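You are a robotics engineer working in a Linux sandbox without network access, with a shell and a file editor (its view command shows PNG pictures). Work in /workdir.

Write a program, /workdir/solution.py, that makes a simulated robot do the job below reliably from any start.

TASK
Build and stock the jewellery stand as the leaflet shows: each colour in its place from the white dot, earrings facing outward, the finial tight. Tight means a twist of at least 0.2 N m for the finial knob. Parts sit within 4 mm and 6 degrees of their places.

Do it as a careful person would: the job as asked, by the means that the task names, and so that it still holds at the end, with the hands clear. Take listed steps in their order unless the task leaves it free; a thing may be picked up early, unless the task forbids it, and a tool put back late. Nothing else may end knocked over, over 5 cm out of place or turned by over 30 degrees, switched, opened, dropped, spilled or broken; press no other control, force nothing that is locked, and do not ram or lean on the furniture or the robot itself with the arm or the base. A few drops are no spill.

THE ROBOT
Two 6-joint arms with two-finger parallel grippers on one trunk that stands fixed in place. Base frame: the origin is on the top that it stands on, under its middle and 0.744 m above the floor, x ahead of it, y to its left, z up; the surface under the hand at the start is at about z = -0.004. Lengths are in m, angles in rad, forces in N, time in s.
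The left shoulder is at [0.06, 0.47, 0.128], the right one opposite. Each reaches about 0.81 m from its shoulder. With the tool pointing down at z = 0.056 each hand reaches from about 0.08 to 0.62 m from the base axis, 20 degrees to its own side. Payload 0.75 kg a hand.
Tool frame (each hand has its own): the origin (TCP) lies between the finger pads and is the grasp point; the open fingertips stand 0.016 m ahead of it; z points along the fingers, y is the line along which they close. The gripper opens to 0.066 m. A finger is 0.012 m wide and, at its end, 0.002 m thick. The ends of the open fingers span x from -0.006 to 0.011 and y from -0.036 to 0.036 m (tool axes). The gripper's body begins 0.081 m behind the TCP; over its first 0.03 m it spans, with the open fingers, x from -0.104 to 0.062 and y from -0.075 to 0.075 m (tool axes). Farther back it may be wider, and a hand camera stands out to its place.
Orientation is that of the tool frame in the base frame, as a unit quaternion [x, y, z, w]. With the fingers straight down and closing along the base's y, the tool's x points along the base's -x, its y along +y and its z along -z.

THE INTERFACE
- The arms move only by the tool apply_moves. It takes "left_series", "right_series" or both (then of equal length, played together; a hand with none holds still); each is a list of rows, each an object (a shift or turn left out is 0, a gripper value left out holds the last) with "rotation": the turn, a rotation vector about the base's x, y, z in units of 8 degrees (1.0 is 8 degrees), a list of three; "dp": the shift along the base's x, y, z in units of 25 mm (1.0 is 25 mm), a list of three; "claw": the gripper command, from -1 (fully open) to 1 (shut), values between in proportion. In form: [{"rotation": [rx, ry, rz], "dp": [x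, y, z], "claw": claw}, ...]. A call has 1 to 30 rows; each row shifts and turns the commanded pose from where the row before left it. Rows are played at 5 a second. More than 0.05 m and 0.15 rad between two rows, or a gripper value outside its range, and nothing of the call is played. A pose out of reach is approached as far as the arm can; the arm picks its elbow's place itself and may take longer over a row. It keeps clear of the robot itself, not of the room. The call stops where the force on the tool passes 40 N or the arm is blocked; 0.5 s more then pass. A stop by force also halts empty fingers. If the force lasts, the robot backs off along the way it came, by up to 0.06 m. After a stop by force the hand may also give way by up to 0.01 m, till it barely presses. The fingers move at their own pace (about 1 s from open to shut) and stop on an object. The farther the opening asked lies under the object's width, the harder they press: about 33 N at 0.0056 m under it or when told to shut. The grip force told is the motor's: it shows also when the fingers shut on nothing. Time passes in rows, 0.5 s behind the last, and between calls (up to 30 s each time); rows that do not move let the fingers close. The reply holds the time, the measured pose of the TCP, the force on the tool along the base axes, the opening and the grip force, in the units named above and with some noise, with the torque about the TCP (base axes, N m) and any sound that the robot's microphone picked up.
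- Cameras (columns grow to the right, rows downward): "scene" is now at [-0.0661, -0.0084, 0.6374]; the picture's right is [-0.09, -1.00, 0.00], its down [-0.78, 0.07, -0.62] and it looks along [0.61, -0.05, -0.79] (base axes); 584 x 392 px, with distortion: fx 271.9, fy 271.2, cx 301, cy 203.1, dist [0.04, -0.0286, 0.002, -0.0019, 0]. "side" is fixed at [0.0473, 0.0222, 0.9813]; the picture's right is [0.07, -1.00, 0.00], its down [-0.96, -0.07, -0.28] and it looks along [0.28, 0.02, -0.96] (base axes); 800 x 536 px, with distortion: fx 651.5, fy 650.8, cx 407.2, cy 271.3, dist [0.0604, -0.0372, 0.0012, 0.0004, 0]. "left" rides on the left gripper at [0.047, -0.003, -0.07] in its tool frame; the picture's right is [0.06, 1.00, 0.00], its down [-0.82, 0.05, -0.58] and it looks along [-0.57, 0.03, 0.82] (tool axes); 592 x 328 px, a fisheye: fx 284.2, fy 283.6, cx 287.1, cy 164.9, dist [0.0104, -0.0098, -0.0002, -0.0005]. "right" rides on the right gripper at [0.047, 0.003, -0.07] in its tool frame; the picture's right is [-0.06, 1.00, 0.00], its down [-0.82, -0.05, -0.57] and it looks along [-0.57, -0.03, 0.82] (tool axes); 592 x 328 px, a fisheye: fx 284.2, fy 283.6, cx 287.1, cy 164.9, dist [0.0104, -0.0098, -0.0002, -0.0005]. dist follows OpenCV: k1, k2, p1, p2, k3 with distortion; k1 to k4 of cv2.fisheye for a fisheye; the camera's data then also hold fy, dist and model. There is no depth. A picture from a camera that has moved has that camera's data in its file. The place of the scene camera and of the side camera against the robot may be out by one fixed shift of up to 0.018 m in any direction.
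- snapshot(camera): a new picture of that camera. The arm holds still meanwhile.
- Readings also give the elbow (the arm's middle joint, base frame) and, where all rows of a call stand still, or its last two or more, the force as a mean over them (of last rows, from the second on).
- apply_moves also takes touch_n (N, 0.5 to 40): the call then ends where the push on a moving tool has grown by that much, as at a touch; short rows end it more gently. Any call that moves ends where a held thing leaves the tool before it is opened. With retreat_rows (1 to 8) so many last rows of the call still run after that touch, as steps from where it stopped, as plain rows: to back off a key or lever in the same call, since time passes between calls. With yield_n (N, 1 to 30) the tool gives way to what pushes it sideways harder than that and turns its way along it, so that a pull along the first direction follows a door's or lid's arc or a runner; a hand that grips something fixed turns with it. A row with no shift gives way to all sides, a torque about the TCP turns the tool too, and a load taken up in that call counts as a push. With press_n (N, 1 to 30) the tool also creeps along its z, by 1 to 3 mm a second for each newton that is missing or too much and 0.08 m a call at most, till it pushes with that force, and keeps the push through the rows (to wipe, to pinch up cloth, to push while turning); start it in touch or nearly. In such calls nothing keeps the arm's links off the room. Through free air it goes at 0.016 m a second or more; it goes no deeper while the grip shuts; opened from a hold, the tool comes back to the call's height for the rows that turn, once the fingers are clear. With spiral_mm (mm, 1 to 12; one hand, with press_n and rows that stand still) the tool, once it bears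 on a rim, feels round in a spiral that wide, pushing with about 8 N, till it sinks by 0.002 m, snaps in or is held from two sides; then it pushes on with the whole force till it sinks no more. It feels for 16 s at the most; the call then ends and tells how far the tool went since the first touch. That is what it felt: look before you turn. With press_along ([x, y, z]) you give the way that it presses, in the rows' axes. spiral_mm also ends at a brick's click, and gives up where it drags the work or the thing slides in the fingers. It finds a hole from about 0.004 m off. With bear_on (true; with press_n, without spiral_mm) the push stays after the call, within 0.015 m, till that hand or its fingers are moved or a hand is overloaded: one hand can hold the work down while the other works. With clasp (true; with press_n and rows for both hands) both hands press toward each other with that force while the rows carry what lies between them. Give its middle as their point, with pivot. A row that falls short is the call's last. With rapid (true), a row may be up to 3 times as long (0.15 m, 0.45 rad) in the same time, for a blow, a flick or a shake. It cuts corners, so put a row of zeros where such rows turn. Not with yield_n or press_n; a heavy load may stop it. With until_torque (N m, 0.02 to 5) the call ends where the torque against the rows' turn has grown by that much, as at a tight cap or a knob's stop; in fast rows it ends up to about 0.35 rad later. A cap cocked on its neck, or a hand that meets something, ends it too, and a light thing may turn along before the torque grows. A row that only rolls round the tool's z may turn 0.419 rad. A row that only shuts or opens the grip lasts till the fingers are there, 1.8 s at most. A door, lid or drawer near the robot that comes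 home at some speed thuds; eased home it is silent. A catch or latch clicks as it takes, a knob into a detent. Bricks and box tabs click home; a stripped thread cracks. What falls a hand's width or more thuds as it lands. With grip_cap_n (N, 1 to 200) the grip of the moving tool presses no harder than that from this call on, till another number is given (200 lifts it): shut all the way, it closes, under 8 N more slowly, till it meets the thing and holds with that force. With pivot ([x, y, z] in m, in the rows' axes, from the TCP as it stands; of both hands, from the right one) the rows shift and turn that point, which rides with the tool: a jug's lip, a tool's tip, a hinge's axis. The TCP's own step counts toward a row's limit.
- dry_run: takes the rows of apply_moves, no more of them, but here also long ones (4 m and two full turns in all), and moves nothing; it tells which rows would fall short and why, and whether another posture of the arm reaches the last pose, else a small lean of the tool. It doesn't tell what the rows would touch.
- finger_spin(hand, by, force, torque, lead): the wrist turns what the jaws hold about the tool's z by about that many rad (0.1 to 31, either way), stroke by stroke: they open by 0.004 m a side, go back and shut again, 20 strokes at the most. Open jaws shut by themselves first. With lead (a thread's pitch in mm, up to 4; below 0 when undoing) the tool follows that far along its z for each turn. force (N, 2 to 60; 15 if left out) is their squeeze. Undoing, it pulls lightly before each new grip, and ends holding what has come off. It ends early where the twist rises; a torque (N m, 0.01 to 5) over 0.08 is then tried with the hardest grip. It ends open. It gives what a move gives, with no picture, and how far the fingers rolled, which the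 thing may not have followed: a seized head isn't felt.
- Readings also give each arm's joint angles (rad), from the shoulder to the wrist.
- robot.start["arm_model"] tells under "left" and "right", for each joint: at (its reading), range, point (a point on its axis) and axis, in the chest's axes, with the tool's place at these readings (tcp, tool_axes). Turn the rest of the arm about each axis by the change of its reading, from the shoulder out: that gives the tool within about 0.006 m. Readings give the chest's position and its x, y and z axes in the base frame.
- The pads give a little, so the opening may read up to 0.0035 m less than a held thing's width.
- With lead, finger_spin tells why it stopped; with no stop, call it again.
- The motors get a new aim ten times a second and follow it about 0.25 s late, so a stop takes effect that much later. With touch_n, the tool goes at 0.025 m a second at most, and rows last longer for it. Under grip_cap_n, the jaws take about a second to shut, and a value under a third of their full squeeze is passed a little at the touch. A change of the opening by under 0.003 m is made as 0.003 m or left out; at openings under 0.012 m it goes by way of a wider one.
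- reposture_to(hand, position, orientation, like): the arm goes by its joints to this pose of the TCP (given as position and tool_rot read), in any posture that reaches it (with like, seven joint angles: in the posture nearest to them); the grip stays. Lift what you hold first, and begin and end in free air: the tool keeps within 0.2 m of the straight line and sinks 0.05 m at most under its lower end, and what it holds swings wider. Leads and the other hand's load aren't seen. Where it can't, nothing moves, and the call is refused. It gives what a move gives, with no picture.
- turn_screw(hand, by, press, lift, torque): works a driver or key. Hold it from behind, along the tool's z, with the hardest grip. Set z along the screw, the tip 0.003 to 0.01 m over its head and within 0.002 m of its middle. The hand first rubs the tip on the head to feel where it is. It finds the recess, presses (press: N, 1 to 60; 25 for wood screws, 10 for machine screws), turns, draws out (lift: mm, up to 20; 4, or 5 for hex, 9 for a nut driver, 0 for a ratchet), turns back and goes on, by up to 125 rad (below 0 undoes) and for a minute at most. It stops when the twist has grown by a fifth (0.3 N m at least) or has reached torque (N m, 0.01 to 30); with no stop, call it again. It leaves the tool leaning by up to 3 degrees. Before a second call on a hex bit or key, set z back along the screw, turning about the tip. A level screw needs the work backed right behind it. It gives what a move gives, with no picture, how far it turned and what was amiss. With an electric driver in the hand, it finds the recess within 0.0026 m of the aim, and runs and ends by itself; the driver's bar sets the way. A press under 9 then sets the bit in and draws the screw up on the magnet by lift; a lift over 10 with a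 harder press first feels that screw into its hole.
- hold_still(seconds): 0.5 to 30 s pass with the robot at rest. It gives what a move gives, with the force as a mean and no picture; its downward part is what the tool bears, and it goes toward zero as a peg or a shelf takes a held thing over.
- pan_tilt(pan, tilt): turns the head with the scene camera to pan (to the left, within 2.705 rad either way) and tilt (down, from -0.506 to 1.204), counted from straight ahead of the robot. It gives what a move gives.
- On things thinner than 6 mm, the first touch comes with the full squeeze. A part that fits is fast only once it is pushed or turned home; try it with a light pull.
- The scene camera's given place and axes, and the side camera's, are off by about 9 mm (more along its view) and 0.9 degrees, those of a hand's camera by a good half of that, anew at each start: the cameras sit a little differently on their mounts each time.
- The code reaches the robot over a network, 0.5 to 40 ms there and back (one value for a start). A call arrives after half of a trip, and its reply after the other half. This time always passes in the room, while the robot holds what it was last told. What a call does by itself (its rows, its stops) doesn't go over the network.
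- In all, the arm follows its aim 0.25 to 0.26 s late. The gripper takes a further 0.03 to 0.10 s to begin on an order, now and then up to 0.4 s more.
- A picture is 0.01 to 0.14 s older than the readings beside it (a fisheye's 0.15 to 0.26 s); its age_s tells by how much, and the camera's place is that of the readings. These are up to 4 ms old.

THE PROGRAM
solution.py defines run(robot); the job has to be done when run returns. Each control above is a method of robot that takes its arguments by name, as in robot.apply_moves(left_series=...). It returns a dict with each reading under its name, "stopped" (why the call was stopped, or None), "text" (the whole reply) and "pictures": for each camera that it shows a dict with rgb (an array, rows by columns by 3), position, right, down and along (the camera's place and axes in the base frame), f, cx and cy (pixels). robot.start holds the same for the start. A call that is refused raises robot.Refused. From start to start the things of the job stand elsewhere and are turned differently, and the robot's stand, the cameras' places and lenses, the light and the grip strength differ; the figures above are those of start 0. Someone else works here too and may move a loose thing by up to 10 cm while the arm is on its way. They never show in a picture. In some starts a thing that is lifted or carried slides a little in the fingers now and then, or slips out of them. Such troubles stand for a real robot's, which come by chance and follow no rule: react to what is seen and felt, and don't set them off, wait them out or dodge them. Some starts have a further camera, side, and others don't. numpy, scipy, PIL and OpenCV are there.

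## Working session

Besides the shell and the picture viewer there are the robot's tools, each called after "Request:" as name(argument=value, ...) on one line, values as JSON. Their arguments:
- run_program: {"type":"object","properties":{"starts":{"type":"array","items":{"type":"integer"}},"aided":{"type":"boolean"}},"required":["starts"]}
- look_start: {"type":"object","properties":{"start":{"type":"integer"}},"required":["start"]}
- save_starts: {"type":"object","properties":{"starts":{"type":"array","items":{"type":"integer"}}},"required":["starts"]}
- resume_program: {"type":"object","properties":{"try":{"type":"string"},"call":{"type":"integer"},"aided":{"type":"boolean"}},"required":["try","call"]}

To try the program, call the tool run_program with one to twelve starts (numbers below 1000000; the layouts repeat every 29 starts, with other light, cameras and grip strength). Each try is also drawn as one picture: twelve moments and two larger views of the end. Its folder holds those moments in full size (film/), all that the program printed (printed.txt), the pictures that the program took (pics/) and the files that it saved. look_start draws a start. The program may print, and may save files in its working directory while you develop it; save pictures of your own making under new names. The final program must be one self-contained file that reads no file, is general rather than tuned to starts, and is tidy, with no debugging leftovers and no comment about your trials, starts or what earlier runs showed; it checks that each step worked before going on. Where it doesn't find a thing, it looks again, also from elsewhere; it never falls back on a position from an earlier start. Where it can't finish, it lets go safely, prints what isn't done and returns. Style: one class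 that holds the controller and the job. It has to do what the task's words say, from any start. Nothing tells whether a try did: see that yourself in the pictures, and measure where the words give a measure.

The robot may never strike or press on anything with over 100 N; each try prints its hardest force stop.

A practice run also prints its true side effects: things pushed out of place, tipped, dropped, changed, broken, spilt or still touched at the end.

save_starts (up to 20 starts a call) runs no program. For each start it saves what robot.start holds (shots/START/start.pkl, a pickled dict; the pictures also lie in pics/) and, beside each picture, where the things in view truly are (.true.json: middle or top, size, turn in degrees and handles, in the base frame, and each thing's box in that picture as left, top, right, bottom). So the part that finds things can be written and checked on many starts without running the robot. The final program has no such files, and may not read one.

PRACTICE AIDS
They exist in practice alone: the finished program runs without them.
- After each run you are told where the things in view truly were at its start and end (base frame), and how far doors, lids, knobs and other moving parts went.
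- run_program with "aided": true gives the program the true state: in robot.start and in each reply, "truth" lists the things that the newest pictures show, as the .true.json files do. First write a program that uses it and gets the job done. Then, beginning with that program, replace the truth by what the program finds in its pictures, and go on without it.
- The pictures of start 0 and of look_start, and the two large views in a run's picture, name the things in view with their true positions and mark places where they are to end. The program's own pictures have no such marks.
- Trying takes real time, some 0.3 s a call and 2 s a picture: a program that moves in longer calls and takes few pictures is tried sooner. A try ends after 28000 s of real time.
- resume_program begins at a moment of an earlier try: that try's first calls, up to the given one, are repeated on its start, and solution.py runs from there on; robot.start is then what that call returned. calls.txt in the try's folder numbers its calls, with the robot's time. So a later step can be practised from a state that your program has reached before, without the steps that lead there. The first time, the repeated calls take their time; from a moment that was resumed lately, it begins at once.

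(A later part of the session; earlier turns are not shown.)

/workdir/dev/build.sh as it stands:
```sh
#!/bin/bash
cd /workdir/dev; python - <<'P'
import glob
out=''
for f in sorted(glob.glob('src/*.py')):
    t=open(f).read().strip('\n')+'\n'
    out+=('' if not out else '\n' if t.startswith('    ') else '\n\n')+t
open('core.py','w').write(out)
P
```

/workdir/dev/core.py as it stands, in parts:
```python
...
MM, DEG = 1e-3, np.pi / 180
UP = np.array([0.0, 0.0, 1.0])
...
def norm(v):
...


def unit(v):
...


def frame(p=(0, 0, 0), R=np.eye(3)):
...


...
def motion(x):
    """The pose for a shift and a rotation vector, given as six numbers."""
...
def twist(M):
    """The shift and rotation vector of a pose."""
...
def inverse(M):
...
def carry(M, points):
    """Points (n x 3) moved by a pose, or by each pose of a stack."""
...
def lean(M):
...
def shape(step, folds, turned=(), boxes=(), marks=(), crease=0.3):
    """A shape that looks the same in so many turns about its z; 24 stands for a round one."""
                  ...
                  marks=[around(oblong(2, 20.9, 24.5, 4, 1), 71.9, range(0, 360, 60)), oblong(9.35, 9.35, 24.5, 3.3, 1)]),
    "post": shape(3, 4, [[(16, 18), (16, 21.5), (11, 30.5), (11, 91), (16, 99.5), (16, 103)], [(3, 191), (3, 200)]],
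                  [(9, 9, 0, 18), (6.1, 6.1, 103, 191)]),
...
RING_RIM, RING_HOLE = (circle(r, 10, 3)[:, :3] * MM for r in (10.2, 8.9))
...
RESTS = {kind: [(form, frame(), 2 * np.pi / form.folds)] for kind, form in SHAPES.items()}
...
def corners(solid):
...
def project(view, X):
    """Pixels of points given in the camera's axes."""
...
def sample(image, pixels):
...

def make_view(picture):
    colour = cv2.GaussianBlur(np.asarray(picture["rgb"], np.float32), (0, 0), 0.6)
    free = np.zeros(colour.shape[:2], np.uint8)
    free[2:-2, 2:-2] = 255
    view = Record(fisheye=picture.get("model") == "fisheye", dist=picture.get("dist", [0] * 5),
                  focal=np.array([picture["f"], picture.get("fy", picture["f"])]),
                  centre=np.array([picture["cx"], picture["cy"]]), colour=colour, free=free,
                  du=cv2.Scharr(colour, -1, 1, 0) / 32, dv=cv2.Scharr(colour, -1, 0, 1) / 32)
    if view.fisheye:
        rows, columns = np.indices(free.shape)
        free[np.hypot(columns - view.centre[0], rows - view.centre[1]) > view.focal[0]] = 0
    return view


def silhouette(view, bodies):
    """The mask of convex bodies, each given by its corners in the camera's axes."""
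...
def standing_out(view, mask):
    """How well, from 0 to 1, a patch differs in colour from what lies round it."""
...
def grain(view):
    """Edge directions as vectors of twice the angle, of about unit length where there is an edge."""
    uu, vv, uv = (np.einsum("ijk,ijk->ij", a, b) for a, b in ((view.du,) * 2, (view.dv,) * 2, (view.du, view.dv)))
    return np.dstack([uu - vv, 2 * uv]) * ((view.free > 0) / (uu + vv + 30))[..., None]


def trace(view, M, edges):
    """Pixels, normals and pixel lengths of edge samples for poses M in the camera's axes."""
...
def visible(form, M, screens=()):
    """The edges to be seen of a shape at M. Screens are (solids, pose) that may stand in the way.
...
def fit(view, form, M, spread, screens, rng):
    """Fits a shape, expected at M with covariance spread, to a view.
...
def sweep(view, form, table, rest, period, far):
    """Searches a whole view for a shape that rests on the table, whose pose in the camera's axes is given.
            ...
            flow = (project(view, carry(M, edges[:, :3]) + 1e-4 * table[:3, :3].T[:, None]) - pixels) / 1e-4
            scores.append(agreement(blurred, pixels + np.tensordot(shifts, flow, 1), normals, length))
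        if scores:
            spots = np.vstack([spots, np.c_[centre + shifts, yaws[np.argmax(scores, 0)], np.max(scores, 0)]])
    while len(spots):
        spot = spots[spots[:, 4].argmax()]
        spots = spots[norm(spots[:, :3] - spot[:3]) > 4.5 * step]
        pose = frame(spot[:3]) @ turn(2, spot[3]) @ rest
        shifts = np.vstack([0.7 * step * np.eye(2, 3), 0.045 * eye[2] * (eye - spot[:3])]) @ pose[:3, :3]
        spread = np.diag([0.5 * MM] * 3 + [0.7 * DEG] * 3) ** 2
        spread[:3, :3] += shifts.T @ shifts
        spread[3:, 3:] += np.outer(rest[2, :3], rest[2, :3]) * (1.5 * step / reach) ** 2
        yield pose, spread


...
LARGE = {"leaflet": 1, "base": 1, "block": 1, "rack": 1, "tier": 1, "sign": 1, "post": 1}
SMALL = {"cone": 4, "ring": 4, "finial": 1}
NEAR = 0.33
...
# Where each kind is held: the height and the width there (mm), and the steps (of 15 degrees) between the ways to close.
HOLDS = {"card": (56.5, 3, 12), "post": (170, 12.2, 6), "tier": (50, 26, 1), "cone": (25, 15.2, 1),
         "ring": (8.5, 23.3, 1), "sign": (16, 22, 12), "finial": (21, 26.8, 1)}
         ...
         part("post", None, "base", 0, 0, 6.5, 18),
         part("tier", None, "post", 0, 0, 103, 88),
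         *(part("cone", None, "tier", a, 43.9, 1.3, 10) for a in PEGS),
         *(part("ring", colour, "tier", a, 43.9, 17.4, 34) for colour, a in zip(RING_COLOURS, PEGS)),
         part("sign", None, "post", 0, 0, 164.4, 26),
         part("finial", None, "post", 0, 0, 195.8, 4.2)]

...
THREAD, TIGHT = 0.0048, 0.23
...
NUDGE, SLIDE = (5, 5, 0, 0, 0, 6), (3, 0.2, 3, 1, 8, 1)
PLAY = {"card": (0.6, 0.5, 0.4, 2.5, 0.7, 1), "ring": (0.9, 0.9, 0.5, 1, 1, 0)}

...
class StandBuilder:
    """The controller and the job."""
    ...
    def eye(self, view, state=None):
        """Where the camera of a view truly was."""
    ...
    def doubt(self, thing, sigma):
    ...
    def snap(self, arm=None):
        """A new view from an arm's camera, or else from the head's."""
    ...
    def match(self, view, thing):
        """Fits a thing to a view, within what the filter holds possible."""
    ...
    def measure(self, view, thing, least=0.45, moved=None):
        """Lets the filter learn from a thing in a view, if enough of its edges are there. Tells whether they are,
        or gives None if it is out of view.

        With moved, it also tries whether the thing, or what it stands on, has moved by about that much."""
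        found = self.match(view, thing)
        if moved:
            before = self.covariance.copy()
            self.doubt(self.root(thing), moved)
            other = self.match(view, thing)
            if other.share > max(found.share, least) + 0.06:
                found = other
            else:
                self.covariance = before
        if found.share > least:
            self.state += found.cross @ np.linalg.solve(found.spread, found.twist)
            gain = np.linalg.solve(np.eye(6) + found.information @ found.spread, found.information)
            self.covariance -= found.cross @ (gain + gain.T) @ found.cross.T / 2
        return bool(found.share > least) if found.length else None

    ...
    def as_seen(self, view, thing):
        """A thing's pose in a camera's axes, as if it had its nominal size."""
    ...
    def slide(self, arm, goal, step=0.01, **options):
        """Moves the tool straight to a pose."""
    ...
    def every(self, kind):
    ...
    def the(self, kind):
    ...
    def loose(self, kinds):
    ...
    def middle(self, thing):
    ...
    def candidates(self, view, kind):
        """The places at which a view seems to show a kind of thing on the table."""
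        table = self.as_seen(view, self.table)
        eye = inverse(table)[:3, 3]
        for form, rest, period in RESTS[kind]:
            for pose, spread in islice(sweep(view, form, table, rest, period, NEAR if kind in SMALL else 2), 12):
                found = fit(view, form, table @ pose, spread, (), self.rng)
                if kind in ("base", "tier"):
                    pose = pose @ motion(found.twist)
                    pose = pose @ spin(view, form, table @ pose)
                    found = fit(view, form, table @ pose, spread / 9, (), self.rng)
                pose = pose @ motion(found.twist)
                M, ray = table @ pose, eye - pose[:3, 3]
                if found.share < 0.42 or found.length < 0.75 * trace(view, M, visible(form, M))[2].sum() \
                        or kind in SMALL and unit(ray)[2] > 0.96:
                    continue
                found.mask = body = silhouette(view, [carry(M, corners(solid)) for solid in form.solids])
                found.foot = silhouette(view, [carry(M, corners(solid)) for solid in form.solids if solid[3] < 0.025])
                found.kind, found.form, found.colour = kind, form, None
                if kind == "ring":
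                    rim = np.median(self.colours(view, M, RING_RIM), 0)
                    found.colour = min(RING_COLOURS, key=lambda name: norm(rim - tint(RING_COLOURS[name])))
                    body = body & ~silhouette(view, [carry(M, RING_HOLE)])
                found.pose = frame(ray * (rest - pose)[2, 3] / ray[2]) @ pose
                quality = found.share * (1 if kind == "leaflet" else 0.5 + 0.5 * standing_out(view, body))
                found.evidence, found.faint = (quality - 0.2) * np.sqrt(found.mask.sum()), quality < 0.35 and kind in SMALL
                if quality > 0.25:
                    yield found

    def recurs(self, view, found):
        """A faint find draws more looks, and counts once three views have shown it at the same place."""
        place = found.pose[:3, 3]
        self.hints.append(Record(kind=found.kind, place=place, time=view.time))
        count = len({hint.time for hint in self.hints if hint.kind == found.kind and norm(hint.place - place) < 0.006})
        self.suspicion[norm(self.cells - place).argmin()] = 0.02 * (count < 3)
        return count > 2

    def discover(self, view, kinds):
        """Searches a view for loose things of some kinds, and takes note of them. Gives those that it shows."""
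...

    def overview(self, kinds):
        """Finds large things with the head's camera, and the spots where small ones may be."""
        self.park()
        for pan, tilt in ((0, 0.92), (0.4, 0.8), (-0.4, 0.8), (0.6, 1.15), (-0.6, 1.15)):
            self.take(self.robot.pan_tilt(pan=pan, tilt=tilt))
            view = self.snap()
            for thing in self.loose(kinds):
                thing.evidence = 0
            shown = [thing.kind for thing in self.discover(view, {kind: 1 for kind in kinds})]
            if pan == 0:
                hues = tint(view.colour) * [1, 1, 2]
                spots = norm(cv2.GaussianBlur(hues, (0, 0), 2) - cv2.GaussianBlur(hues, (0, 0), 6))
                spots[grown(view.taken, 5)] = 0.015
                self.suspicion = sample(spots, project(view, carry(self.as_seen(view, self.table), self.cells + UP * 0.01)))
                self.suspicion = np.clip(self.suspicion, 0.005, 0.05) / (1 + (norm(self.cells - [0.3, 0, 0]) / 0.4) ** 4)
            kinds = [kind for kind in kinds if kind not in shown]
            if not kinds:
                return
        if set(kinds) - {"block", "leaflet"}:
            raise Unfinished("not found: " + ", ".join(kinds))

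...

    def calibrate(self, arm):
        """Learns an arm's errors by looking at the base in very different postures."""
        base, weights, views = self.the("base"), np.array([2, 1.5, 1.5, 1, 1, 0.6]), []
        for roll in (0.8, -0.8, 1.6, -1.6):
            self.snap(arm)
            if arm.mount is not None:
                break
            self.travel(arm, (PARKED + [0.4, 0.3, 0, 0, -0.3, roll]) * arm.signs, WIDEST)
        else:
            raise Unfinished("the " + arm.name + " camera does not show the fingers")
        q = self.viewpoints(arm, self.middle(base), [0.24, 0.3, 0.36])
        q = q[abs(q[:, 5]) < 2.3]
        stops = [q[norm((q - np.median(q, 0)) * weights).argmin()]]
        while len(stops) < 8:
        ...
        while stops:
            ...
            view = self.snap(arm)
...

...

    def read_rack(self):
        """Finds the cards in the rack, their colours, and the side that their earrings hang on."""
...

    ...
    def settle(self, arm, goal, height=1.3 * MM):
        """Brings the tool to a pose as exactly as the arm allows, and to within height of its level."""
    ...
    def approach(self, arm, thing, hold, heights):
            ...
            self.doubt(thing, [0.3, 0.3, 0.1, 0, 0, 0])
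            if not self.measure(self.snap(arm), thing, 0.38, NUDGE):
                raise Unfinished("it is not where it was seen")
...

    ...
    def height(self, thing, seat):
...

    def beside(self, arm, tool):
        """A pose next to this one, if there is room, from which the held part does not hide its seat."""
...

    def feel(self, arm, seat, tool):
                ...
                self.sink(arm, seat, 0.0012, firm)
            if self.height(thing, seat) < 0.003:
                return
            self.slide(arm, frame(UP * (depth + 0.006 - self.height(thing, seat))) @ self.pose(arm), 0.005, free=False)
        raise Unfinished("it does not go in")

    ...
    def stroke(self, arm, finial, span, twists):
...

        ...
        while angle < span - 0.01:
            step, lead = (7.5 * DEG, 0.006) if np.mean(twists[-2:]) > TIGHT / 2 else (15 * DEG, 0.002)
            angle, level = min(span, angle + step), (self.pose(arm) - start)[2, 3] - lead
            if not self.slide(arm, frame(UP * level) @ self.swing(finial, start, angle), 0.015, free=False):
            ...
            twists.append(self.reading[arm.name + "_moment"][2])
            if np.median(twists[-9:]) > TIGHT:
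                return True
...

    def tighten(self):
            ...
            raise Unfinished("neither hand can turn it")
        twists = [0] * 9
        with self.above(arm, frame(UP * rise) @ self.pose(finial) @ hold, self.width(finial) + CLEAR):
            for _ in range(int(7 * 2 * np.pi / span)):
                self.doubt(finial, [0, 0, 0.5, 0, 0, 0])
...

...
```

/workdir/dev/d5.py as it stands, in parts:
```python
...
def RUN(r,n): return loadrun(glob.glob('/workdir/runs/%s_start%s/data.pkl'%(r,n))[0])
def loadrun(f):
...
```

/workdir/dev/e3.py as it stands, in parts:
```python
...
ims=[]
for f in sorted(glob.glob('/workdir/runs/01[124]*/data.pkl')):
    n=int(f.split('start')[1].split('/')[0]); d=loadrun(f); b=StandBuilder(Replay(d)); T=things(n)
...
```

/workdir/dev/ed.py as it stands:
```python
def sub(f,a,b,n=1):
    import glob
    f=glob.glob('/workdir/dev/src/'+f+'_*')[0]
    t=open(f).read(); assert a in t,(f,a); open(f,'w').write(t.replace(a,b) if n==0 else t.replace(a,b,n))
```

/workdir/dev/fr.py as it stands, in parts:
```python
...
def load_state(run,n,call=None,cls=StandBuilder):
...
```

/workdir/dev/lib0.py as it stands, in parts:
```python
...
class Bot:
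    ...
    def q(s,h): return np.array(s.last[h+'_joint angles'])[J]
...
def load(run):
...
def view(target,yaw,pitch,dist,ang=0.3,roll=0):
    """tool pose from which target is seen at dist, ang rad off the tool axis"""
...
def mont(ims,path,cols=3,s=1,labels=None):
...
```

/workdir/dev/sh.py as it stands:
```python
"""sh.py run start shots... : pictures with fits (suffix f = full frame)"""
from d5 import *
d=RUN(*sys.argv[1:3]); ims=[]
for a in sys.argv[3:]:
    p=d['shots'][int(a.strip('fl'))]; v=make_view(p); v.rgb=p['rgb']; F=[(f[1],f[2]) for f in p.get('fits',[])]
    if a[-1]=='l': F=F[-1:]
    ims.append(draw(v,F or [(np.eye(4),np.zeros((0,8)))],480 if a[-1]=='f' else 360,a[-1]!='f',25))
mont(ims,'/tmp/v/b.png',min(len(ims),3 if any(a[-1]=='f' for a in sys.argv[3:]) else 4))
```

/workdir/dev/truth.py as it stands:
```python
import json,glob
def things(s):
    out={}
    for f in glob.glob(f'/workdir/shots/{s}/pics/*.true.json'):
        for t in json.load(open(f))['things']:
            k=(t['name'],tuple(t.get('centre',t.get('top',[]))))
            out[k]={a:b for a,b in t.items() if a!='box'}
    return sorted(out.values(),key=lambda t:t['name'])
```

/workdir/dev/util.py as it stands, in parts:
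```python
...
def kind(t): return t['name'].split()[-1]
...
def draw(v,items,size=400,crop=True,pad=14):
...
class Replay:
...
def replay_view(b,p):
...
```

View /tmp/v/b.png

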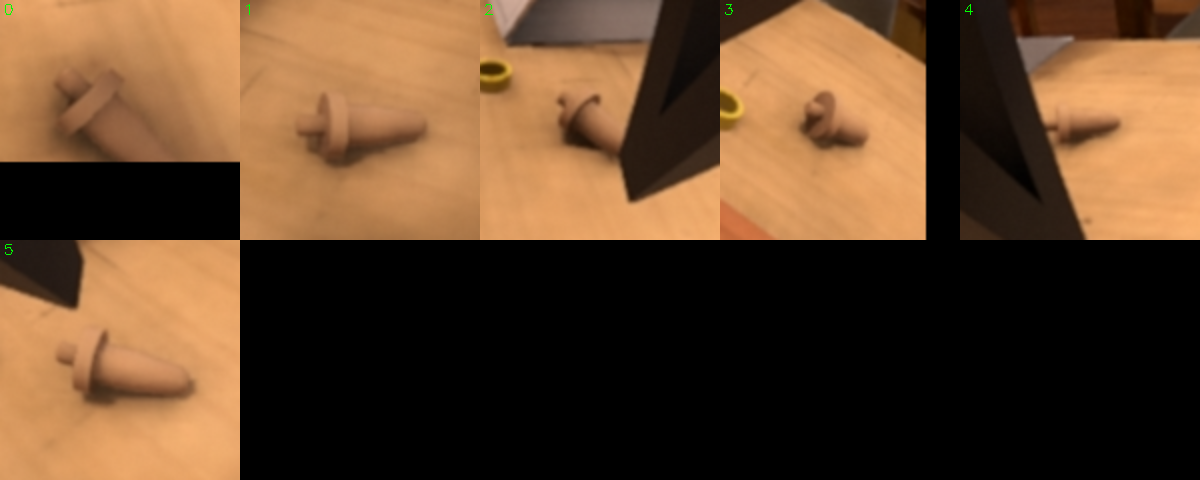

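```bash
cd /workdir/dev; cat > bm0.py <<'E'
"""collect survey views with calibrated camera poses and true small things -> bench.pkl"""
from fr import *
out=[]
for f in sorted(glob.glob('/workdir/runs/014*/data.pkl')+glob.glob('/workdir/runs/022*/data.pkl')+glob.glob('/workdir/runs/023_start49/data.pkl')):
    d=pickle.load(open(f,'rb'))
    if 'rgb' not in d['shots'][0]: d=loadrun(f)
    b=StandBuilder(Replay(d)); V=[]; first=True
    for k,p in enumerate(d['shots']):
        if 'read_rack' in p['tag'] and '023' not in f: break
        if 'survey' in p['tag'] and len(V)>=14 and k!=165: continue
        if not any(x in p['tag'] for x in('overview','calibrate','survey')): continue
        v=replay_view(b,p)
        if 'overview' in p['tag']:
            K={a:1 for a in LARGE if first or a!='base'}; first=False
            for t in b.loose(K): t.evidence=0
            b.discover(v,K)
        elif 'calibrate' in p['tag']:
            if hasattr(v,'grain'): b.measure(v,b.the('base'),.55)
        else:
            b.discover(v,SMALL); V.append((k,dict(p,rgb=p['rgb']),b.as_seen(v,b.table),v.free,silhouette(v,[carry(b.as_seen(v,t),corners(s)) for t in b.things if t.kind not in SMALL for s in t.form.solids])))
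    n=int(f.split('start')[1].split('/')[0]); T=things(n%29 if n>39 else n); T=list(T.values()) if isinstance(T,dict) else T
    if n>39:
        T=[]
        for p in d['shots'][:40]:
            T+=[t for t in p['truth'] if not any(norm(np.array(t['centre'])-u['centre'])<.004 for u in T)]
    A=np.array([t['centre'][:2] for t in T if kind(t)=='base'][:1]); off=b.middle(b.the('base'))[:2]-A[0]
    S=[(kind(t),np.array(t['centre'])+[*off,0],t.get('tilt',0)) for t in T if kind(t) in SMALL]
    L=[]
    for kd,c,tilt in S:
        m=[t for t in b.every(kd) if norm((b.middle(t)-c)[:2])<.02]
        L.append((kd,np.r_[(b.middle(m[0]) if m else c)[:2]/b.scale,.025 if kd=='cone' and tilt<50 else .008],bool(m)))
    L+=[('finial',np.r_[b.middle(t)[:2]/b.scale,.015],True) for t in sorted(b.every('finial'),key=lambda t:-t.evidence)[:1]]
    print(f.split('/')[-2],len(V),len(L),sum(x[2] for x in L),len(b.loose(SMALL)),flush=True); out.append((f.split('/')[-2],V,L))
pickle.dump(out,open('/tmp/bench.pkl','wb'))
E
time python bm0.py
```

```text
014_start11 14 9 9 9
014_start14 14 9 8 8
014_start15 0 8 0 0
014_start2 14 9 5 5
014_start4 14 9 6 6
014_start6 0 8 0 0
014_start7 14 9 8 8
014_start8 8 9 9 9
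022_start30 14 9 7 8
022_start32 14 9 7 7
022_start34 10 9 9 9
022_start37 10 9 9 9
022_start39 14 9 8 8
022_start49 9 9 9 9
022_start52 14 9 8 8
022_start56 7 9 9 9
023_start49 15 9 8 8
real	8m8.710s
user	10m1.311s
sys	0m1.841s
```

```bash
cd /workdir/dev; python - <<'E'
from util import *
B=pickle.load(open('/tmp/bench.pkl','rb'))
Y=np.array([[1,1,1],[1,-1,0],[1,1,-2]]); Y=unit(Y*1.).T
for name,V,L in B:
    if not V: continue
    o=[]
    for k,p,table,free,taken in V[:6]:
        v=make_view(p); g=np.vstack([v.du[free>0],v.dv[free>0]]); m=norm(g); q=g[m<np.percentile(m,60)]
        o.append(np.r_[np.median(m),np.sqrt(np.linalg.eigvalsh(q.T@q/len(q))),np.median(v.colour[free>0])])
    print(name,np.mean(o,0))
ims=[]
for name,ks in (('023_start49',(27,165)),('022_start30',()),('022_start39',())):
  V=[b for b in B if b[0]==name][0][1]
  for k,p,table,free,taken in [x for x in V if x[0] in ks] or V[3:4]:
    v=make_view(p); g=np.vstack([v.du[free>0],v.dv[free>0]]); m=norm(g); q=g[m<np.percentile(m,60)]
    w,U=np.linalg.eigh(q.T@q/len(q)); W=U/np.sqrt(w)
    a=(v.du**2+v.dv**2).sum(2); c=((v.du@W)**2+(v.dv@W)**2).sum(2)
    ims.append(np.hstack([p['rgb']]+[np.dstack([x*255]*3).astype('u1') for x in (a/(a+25),c/(c+60))])[:190][::-1])
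cv2.imwrite('/tmp/v/b.png',np.vstack(ims)[...,::-1])
E
```

```text
014_start11 [  2.08   0.44   0.56   1.32 112.91]
014_start14 [  1.38   0.2    0.32   0.88 161.96]
014_start2 [  2.02   0.42   0.58   1.26 149.83]
014_start4 [  1.82   0.34   0.46   1.16 144.68]
014_start7 [  1.54   0.25   0.36   0.99 133.1 ]
014_start8 [  1.34   0.2    0.32   0.86 110.89]
022_start30 [  1.82   0.35   0.5    1.13 173.  ]
022_start32 [  1.75   0.33   0.5    1.08 149.81]
022_start34 [  1.33   0.21   0.29   0.86 109.82]
022_start37 [  1.66   0.24   0.36   1.08 139.66]
022_start39 [  1.24   0.19   0.27   0.8  112.54]
022_start49 [ 1.47  0.24  0.36  0.94 97.09]
022_start52 [  1.82   0.31   0.43   1.16 133.56]
022_start56 [  1.75   0.39   0.49   1.1  108.46]
023_start49 [  1.4    0.18   0.31   0.9  116.79]
```

View /tmp/v/b.png

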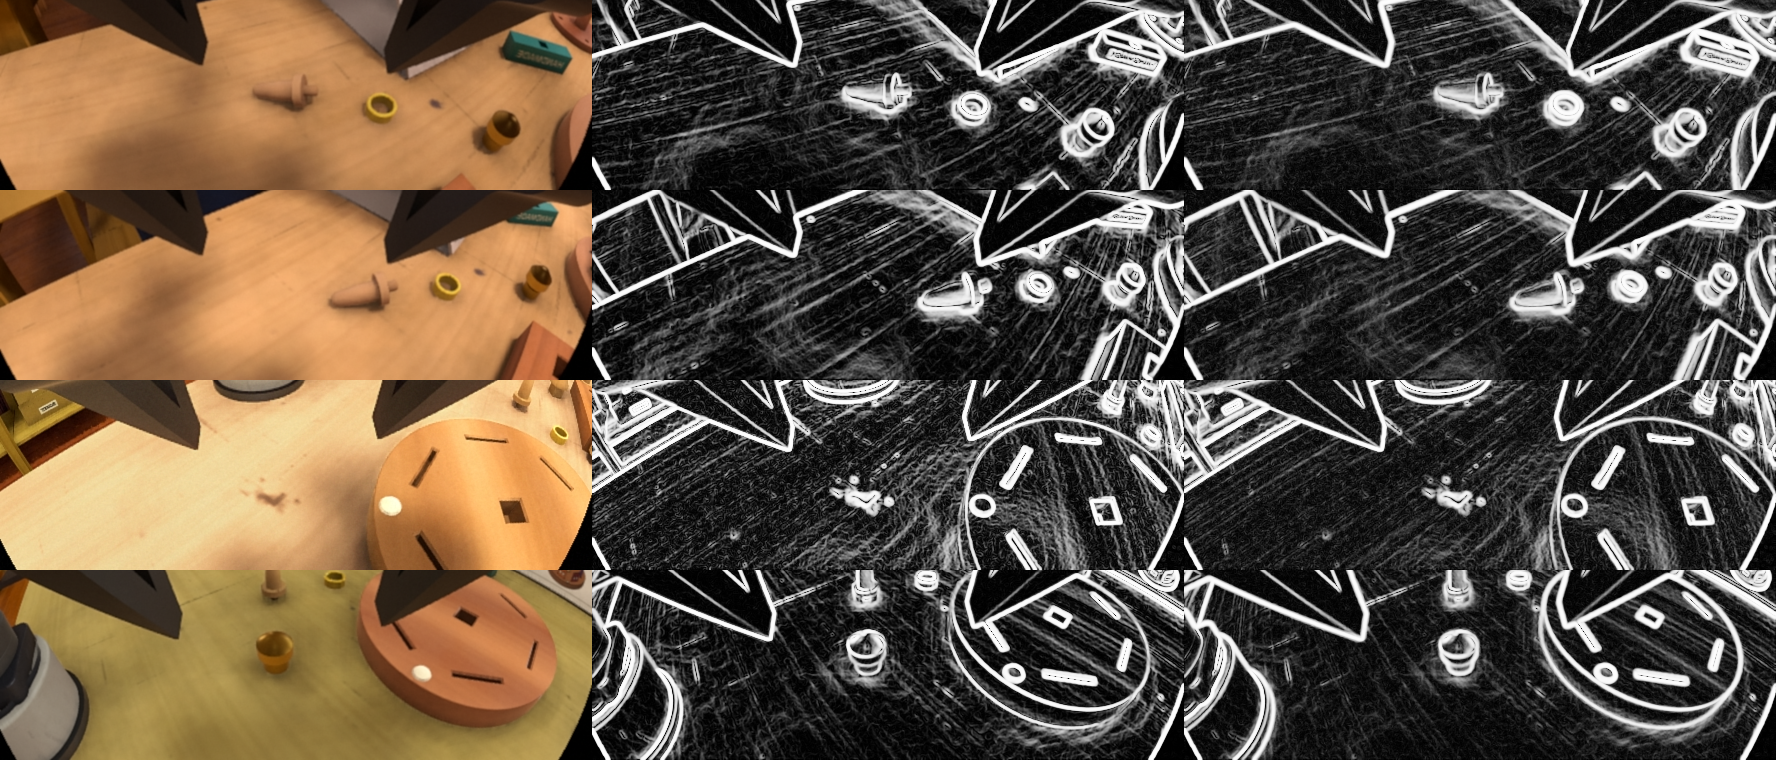

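```bash
cd /workdir/dev; python - <<'E'
from util import *
B=pickle.load(open('/tmp/bench.pkl','rb')); rng=np.random.default_rng(0)
name,V,L=B[-1]; P=[l[1] for l in L if not l[2]][0]; ims=[]
form,rest,period=RESTS['cone'][1]
for k,p,table,free,taken in V:
    if k not in(27,165): continue
    v=make_view(p); v.free=free; v.grain=grain(v); v.rgb=p['rgb']; m=0
    for i,(pose,spread) in enumerate(islice(sweep(v,form,table,rest,period,NEAR),60)):
        if norm((carry(pose,[UP*.025])[0]-P)[:2])<.02 and m<2:
            f=fit(v,form,table@pose,spread,(),rng); M=table@pose@motion(f.twist); print(k,i,f.share,f.twist*1e3); m+=1
            ims.append(draw(v,[(M,visible(form,M))],400))
    c=project(v,carry(table,[P]))[0].astype(int)
    h=np.log(v.colour+8)@np.array([[1,1],[-1,1],[0,-2.]],'f4'); h=h[c[1]-35:c[1]+35,c[0]-45:c[0]+45][::-1,::-1]; h=h-np.median(h,(0,1))
    for j,g in((0,900),(1,400)): ims.append(cv2.resize(np.dstack([np.clip(128+g*h[...,j],0,255)]*3).astype('u1'),None,fx=4.4,fy=4.4))
mont(ims,'/tmp/v/b.png',4)
E
```

```text
27 5 0.25786910507209093 [  0.05   2.18  -1.14 -16.98  -2.59  -3.73]
27 20 0.4292839881379217 [ -0.71  -2.17   1.59 228.24   0.48  50.36]
165 5 0.40629323967960146 [  0.12  -0.65  -0.02 -54.33  -0.34 -11.96]
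165 10 0.2155495667588892 [ -0.95   0.31   5.06 -56.16   1.86 -12.43]
```

View /tmp/v/b.png

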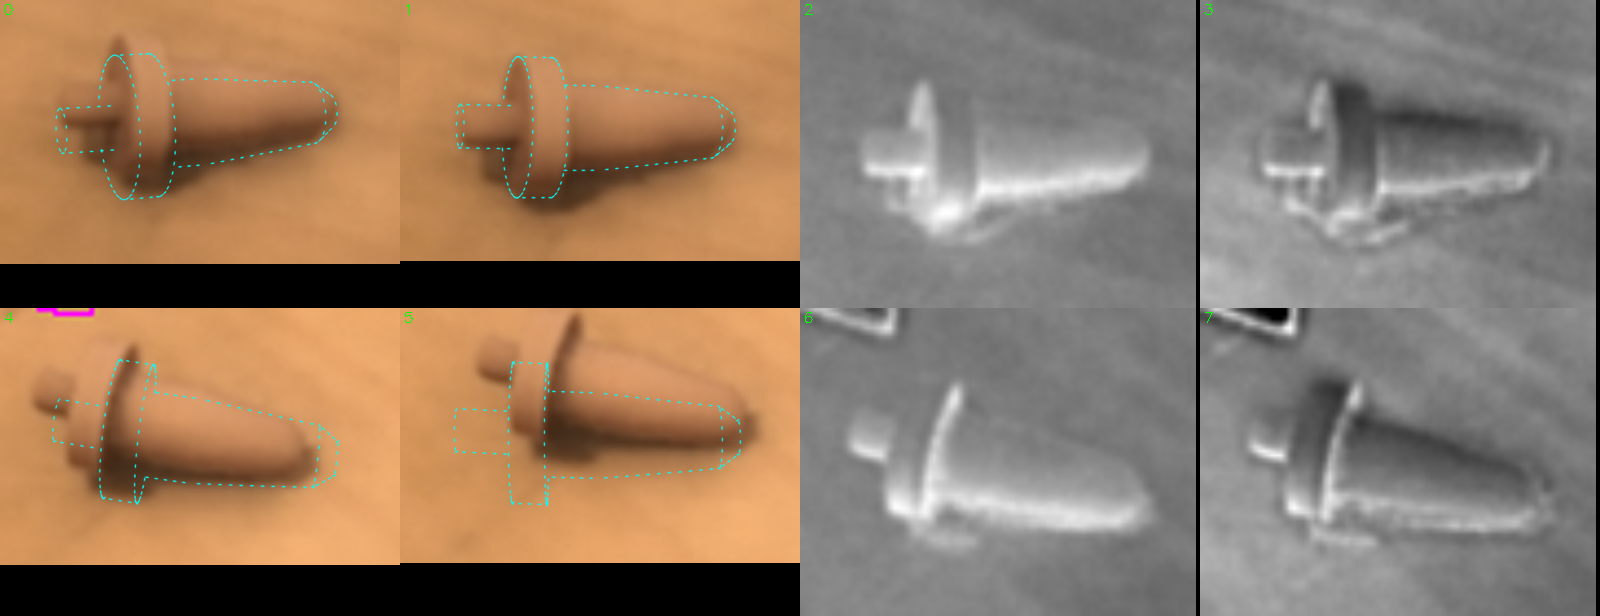

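```bash
cd /workdir/dev; cat > bm1.py <<'E'
import os; os.environ['OPENBLAS_NUM_THREADS']='1'
from util import *
import sys,time; cv2.setNumThreads(1)
opt=sys.argv[1]; B=pickle.load(open('/tmp/bench.pkl','rb')); rng=np.random.default_rng(0); R=[]; t0=time.time()
def grain2(view):
    uu, vv, uv = (np.einsum("ijk,ijk->ij", a, b) for a, b in ((view.du,) * 2, (view.dv,) * 2, (view.du, view.dv)))
    power, angle = uu + vv, np.arctan2(2 * uv, uu - vv) / 2
    pixels, normals = np.indices(power.shape[::-1]).T, np.dstack([np.cos(angle), np.sin(angle)])
    crest = power > np.maximum(sample(power, pixels + 2*normals), sample(power, pixels - 2*normals))
    return np.dstack([uu - vv, 2 * uv]) * (1.5*crest * (view.free > 0) / (power + (15 if 'l' in opt else 30))).astype('f4')[..., None]
for name,V,L in B:
    m=0
    for k,p,table,free,taken in V:
        v=make_view(p); v.free=free; eye=inverse(table)[:3,3]
        P=np.array([l[1] for l in L]); px=project(v,carry(table,P))
        inview=(sample(cv2.erode(free*(taken==0),np.ones((19,19))),px)>0)&(sample(cv2.erode(free,np.ones((51,51))),px)>0)&(norm(eye-P)<.29)&(unit(eye-P)[:,2]<.94)
        if not inview.any() or (m>=7 and k!=165): continue
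        m+=1
        if 'c' in opt:
            c=unit(cv2.GaussianBlur(v.colour,(0,0),1.5)+8)
            v.du,v.dv=((2.5*g-1.5*c*np.einsum('ijk,ijk->ij',g,c)[...,None]).astype('f4') for g in (v.du,v.dv))
        v.grain=grain2(v) if 'n' in opt else grain(v); C=[]
        for kd in SMALL:
            for form,rest,period in RESTS[kd]:
                for i,(pose,spread) in enumerate(islice(sweep(v,form,table,rest,period,NEAR),12)):
                    if 'w' in opt:
                        a=np.eye(2,3)@pose[:3,:3]; spread[:3,:3]+=a.T@a*.0015**2
                    f=fit(v,form,table@pose,spread,(),rng); pose=pose@motion(f.twist); M=table@pose; ray=eye-pose[:3,3]
                    if f.share<.3 or f.length<.75*trace(v,M,visible(form,M))[2].sum() or unit(ray)[2]>.96: continue
                    mask=body=silhouette(v,[carry(M,corners(s)) for s in form.solids])
                    if taken[mask>0].mean()>.4: continue
                    if kd=='ring': body=body&~silhouette(v,[carry(M,RING_HOLE)])
                    pose=frame(ray*(rest-pose)[2,3]/ray[2])@pose
                    C.append((kd,carry(pose,[UP*form.height/2])[0],f.share,standing_out(v,body),np.sqrt(mask.sum()),i,lean(pose)))
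        R.append((name,k,L,inview,C))
pickle.dump(R,open('/tmp/bm_%s.pkl'%opt,'wb')); print(opt,len(R),time.time()-t0)
E
cat > bm2.py <<'E'
from util import *
import sys
for opt in sys.argv[1:]:
    R=pickle.load(open('/tmp/bm_%s.pkl'%opt,'rb')); T={k:[] for k in SMALL}; F=[]
    Q=lambda c:c[2]*(.5+.5*c[3])
    for name,k,L,inview,C in R:
        for (kd,P,known),s in zip(L,inview):
            if s: T[kd].append(max([(Q(c),c[2]) for c in C if c[0]==kd and norm((c[1]-P)[:2])<(.006 if known else .012)]+[(0,0)]))
        F.append(np.max([(Q(c),c[2]) for c in C if min(norm((c[1]-l[1])[:2]) for l in L)>.05]+[(0,0)],0))
    print(opt,'false q',np.sort(np.array(F)[:,0])[[-20,-10,-5,-3,-2,-1]],'share',np.sort(np.array(F)[:,1])[[-20,-10,-5,-3,-2,-1]])
    for kd,t in T.items(): t=np.array(t); print('  ',kd,len(t),'q',np.percentile(t[:,0],[2,5,10,20,50]),'share',np.percentile(t[:,1],[2,5,10,20,50]))
E
(python bm1.py o; python bm1.py nw) & (python bm1.py n; python bm1.py nwc); wait; python bm2.py o n nw nwc
```

```text
o 97 144.9824993610382
n 97 145.83140063285828
nw 97 150.43423438072205
nwc 97 150.27484154701233
o false q [0.15 0.17 0.19 0.23 0.24 0.26] share [0.3  0.32 0.36 0.36 0.38 0.47]
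   cone 76 q [0.   0.   0.27 0.42 0.54] share [0.   0.   0.38 0.54 0.68]
   ring 73 q [0.39 0.41 0.43 0.47 0.56] share [0.53 0.55 0.57 0.63 0.71]
   finial 31 q [0.57 0.58 0.61 0.64 0.71] share [0.63 0.65 0.69 0.72 0.76]
n false q [0.17 0.19 0.2  0.22 0.23 0.26] share [0.32 0.34 0.36 0.37 0.39 0.47]
   cone 76 q [0.   0.27 0.35 0.44 0.55] share [0.   0.41 0.46 0.59 0.69]
   ring 73 q [0.39 0.41 0.43 0.47 0.56] share [0.53 0.55 0.58 0.63 0.71]
   finial 31 q [0.57 0.58 0.59 0.64 0.71] share [0.63 0.63 0.68 0.72 0.76]
nw false q [0.18 0.19 0.2  0.23 0.24 0.26] share [0.33 0.35 0.37 0.38 0.4  0.47]
   cone 76 q [0.   0.28 0.37 0.45 0.55] share [0.   0.42 0.49 0.6  0.69]
   ring 73 q [0.41 0.42 0.44 0.47 0.56] share [0.55 0.56 0.58 0.63 0.73]
   finial 31 q [0.58 0.59 0.62 0.65 0.71] share [0.64 0.65 0.69 0.72 0.76]
nwc false q [0.19 0.2  0.22 0.24 0.25 0.29] share [0.35 0.38 0.39 0.41 0.42 0.51]
   cone 76 q [0.16 0.34 0.43 0.5  0.62] share [0.24 0.5  0.59 0.68 0.76]
   ring 73 q [0.4  0.42 0.44 0.46 0.55] share [0.55 0.57 0.58 0.6  0.69]
   finial 31 q [0.64 0.66 0.68 0.69 0.73] share [0.72 0.73 0.74 0.76 0.8 ]
```

```bash
cd /workdir/dev; cat > ov.py <<'E'
"""overview regression"""
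import os; os.environ['OPENBLAS_NUM_THREADS']='1'
from d5 import *
cv2.setNumThreads(1); bad=[]; n_=0
for f in sorted(glob.glob('/workdir/runs/01[124]*/data.pkl')+glob.glob('/workdir/runs/022*/data.pkl')):
    d=pickle.load(open(f,'rb'))
    if 'rgb' not in d['shots'][0]: d=loadrun(f)
    n=int(f.split('start')[1].split('/')[0]); b=StandBuilder(Replay(d)); p=[p for p in d['shots'] if p['cam']=='scene'][0]
    S=b.discover(replay_view(b,p),LARGE); T=things(n%29); T=list(T.values()) if isinstance(T,dict) else T; n_+=1
    for k in LARGE:
        t=[t for t in T if kind(t)==k]; s=[s for s in S if s.kind==k]
        if not s: bad.append((n,k,'none'))
        elif t and norm((b.middle(s[0])-t[0]['centre'])[:2])>.05: bad.append((n,k,'off'))
print(n_,bad)
E
cp core.py /tmp/core_old.py; python ov.py > /tmp/ov_old.txt & sleep 5; python - <<'E'
from ed import sub
sub('3','''    """Edge directions as vectors of twice the angle, of about unit length where there is an edge."""
    uu, vv, uv = (np.einsum("ijk,ijk->ij", a, b) for a, b in ((view.du,) * 2, (view.dv,) * 2, (view.du, view.dv)))
    return np.dstack([uu - vv, 2 * uv]) * ((view.free > 0) / (uu + vv + 30))[..., None]
''','''    """Edge directions as vectors of twice the angle, of about even length along the crests of edges."""
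    uu, vv, uv = (np.einsum("ijk,ijk->ij", a, b) for a, b in ((view.du,) * 2, (view.dv,) * 2, (view.du, view.dv)))
    power, angle = uu + vv, np.arctan2(2 * uv, uu - vv) / 2
    pixels, across = np.indices(power.shape[::-1]).T, 2 * np.dstack([np.cos(angle), np.sin(angle)])
    crest = (view.free > 0) & (power > np.maximum(sample(power, pixels + across), sample(power, pixels - across)))
    return np.dstack([uu - vv, 2 * uv]) * (crest / (power + 30) * 1.5)[..., None]
''')
sub('3','''def make_view(picture):''','''def gradient(colour, *order):
    """A picture's slope. Changes of hue count double, as shadows do not make them."""
    slope, hue = cv2.Scharr(colour, -1, *order) / 32, unit(cv2.GaussianBlur(colour, (0, 0), 1.5) + 8)
    return 2.2 * slope - 1.2 * hue * np.einsum("ijk,ijk->ij", slope, hue)[..., None]


def make_view(picture):''')
sub('3','du=cv2.Scharr(colour, -1, 1, 0) / 32, dv=cv2.Scharr(colour, -1, 0, 1) / 32)','du=gradient(colour, 1, 0), dv=gradient(colour, 0, 1))')
sub('3','np.vstack([0.7 * step * np.eye(2, 3),','np.vstack([np.hypot(0.7 * step, 1.5 * MM) * np.eye(2, 3),')
sub('6','found.share < 0.42 or','found.share < 0.38 or')
sub('6','quality < 0.35 and kind in SMALL','quality < 0.34 and kind in SMALL')
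sub('6','if quality > 0.25:','if quality > 0.23:')
sub('6','= 0.02 * (count < 3)','= 0.04 * (count < 3)')
E
./build.sh; time python ov.py; wait; cat /tmp/ov_old.txt
```

```text
29 [(5, 'tier', 'off')]
29 [(5, 'tier', 'off')]
real	2m41.645s
user	5m15.909s
sys	0m1.429s
```

```bash
cd /workdir/dev; python - <<'E'
from ed import sub
sub('4','max(found.share, least) + 0.06','max(found.share, least, 0.42) + 0.06')
sub('7','thing, 0.38, NUDGE)','thing, 0.27, NUDGE)')
sub('3z','"cone": (25, 15.2, 1)','"cone": (29, 14.8, 1)')
sub('3z','0, 0, 103, 88)','0, 0, 102.6, 88.4)')
sub('3z','43.9, 1.3, 10)','43.9, 1.8, 10)')
sub('3z','43.9, 17.4, 34)','43.9, 17.8, 34)')
sub('3z','0, 0, 164.4, 26)','0, 0, 165.2, 26)')
sub('3z','0, 0, 195.8, 4.2)]','0, 0, 196, 4.8)]')
sub('2','[(3, 191), (3, 200)]','[(3, 191), (3, 200.7)]')
sub('7','''            if self.height(thing, seat) < 0.003:
                return
''','''            if self.height(thing, seat) < 0.003 or thing.kind == "finial" and self.has_caught(arm):
                return
''')
sub('7','''    def beside(self''','''    def has_caught(self, arm):
        """Tries with a light pull whether the finial's thread has caught: if so, the sign comes along."""
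        start, sign, before = self.pose(arm), self.the("sign"), self.covariance.copy()
        self.settle(arm, frame(UP * 0.006) @ start)
        self.doubt(sign, (2, 2, 4, 1, 1, 2))
        lift, self.covariance = self.match(self.snap(arm), sign).twist[2], before
        self.slide(arm, start, 0.003, free=False)
        return lift > 0.0025

    def beside(self''')
sub('7','''            if self.height(thing, seat) < 0.003 or thing.kind''','''            if self.height(thing, seat) < (0.0022 if thing.kind == "finial" else 0.003) or thing.kind''')
sub('3z','''"ring": (0.9, 0.9, 0.5, 1, 1, 0)}''','''"ring": (0.9, 0.9, 0.5, 1, 1, 0), "finial": (0.7, 0.7, 2, 0.5, 0.5, 0)}''')
sub('7','range(int(7 * 2 * np.pi / span))','range(int(12 * 2 * np.pi / span))')
sub('7','''            step, lead = (7.5 * DEG, 0.006) if np.mean(twists[-2:]) > TIGHT / 2 else (15 * DEG, 0.002)
''','''            rising = np.mean(twists[-2:]) > TIGHT / 2
            step, lead = (7.5 * DEG, 0.006 - 0.003 * (len(twists) % 2)) if rising else (15 * DEG, 0.002)
''')
sub('7','np.median(twists[-9:])','np.median(twists[-11:])')
sub('7','twists = [0] * 9','twists = [0] * 11')
E
./build.sh
grep -h -B4 -A6 "TEXT" ../runs/022_start32/log.txt | cut -c1-220 | grep -v "see\|settle" | tail -12; python - <<'E'
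from d5 import *
d=RUN('022',32); c=d['calls'][164]; print(c[2]['stopped'],c[2]['text'][:300]); print({k:v for k,v in c[2].items() if k.startswith('left')})
E
python sh.py 022 32 51f 52f 53f 54f 55f 56f
```

```text
163 t364   fingers 2.7 33.5
164 t366   above  [ 0.8 -0.1  2. ] F [ 1. -1. -3.] o2.4 
165 t369 TEXT ['stopped in row 5 (left hand): the held thing left the tool; the commanded pose is now the measured one']
165 t369 TROUBLE purple card the left arm was stopped on its way
165 t369 STATE purple card
170 t390 INSERT 0.015
170 t390 FORGET card purple [0.34 0.06 0.07]
171 t391   above  [0.2 0.1 0.5] F [ 1. -2.  2.] o0.0 
stopped in row 5 (left hand): the held thing left the tool; the commanded pose is now the measured one time: 368.7
left_position: [0.2681, 0.1812, 0.1596]
left_tool_rot: [0.94, 0.334, 0.043, 0.062]
left_wrist_force: [0.6, -1.3, 0.9]
left_moment: [0.13, 0.06, -0.01]
left_opening: 0.0
left_gripper_force: 24.1
left_joint angles: [0.977, -0.073, 0.0, 1.895, -0.059, 1.182, -1.464]
left_elbow: [0.0811, 0.4
{'left_position': [0.2681, 0.1812, 0.1596], 'left_tool_rot': [0.94, 0.334, 0.043, 0.062], 'left_wrist_force': [0.6, -1.3, 0.9], 'left_moment': [0.13, 0.06, -0.01], 'left_opening': 0.0, 'left_gripper_force': 24.1, 'left_joint angles': [0.977, -0.073, 0.0, 1.895, -0.059, 1.182, -1.464], 'left_elbow': [0.0811, 0.439, 0.432], "left joints allow a turn about the tool's z of": [1.571, -4.538]}
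```

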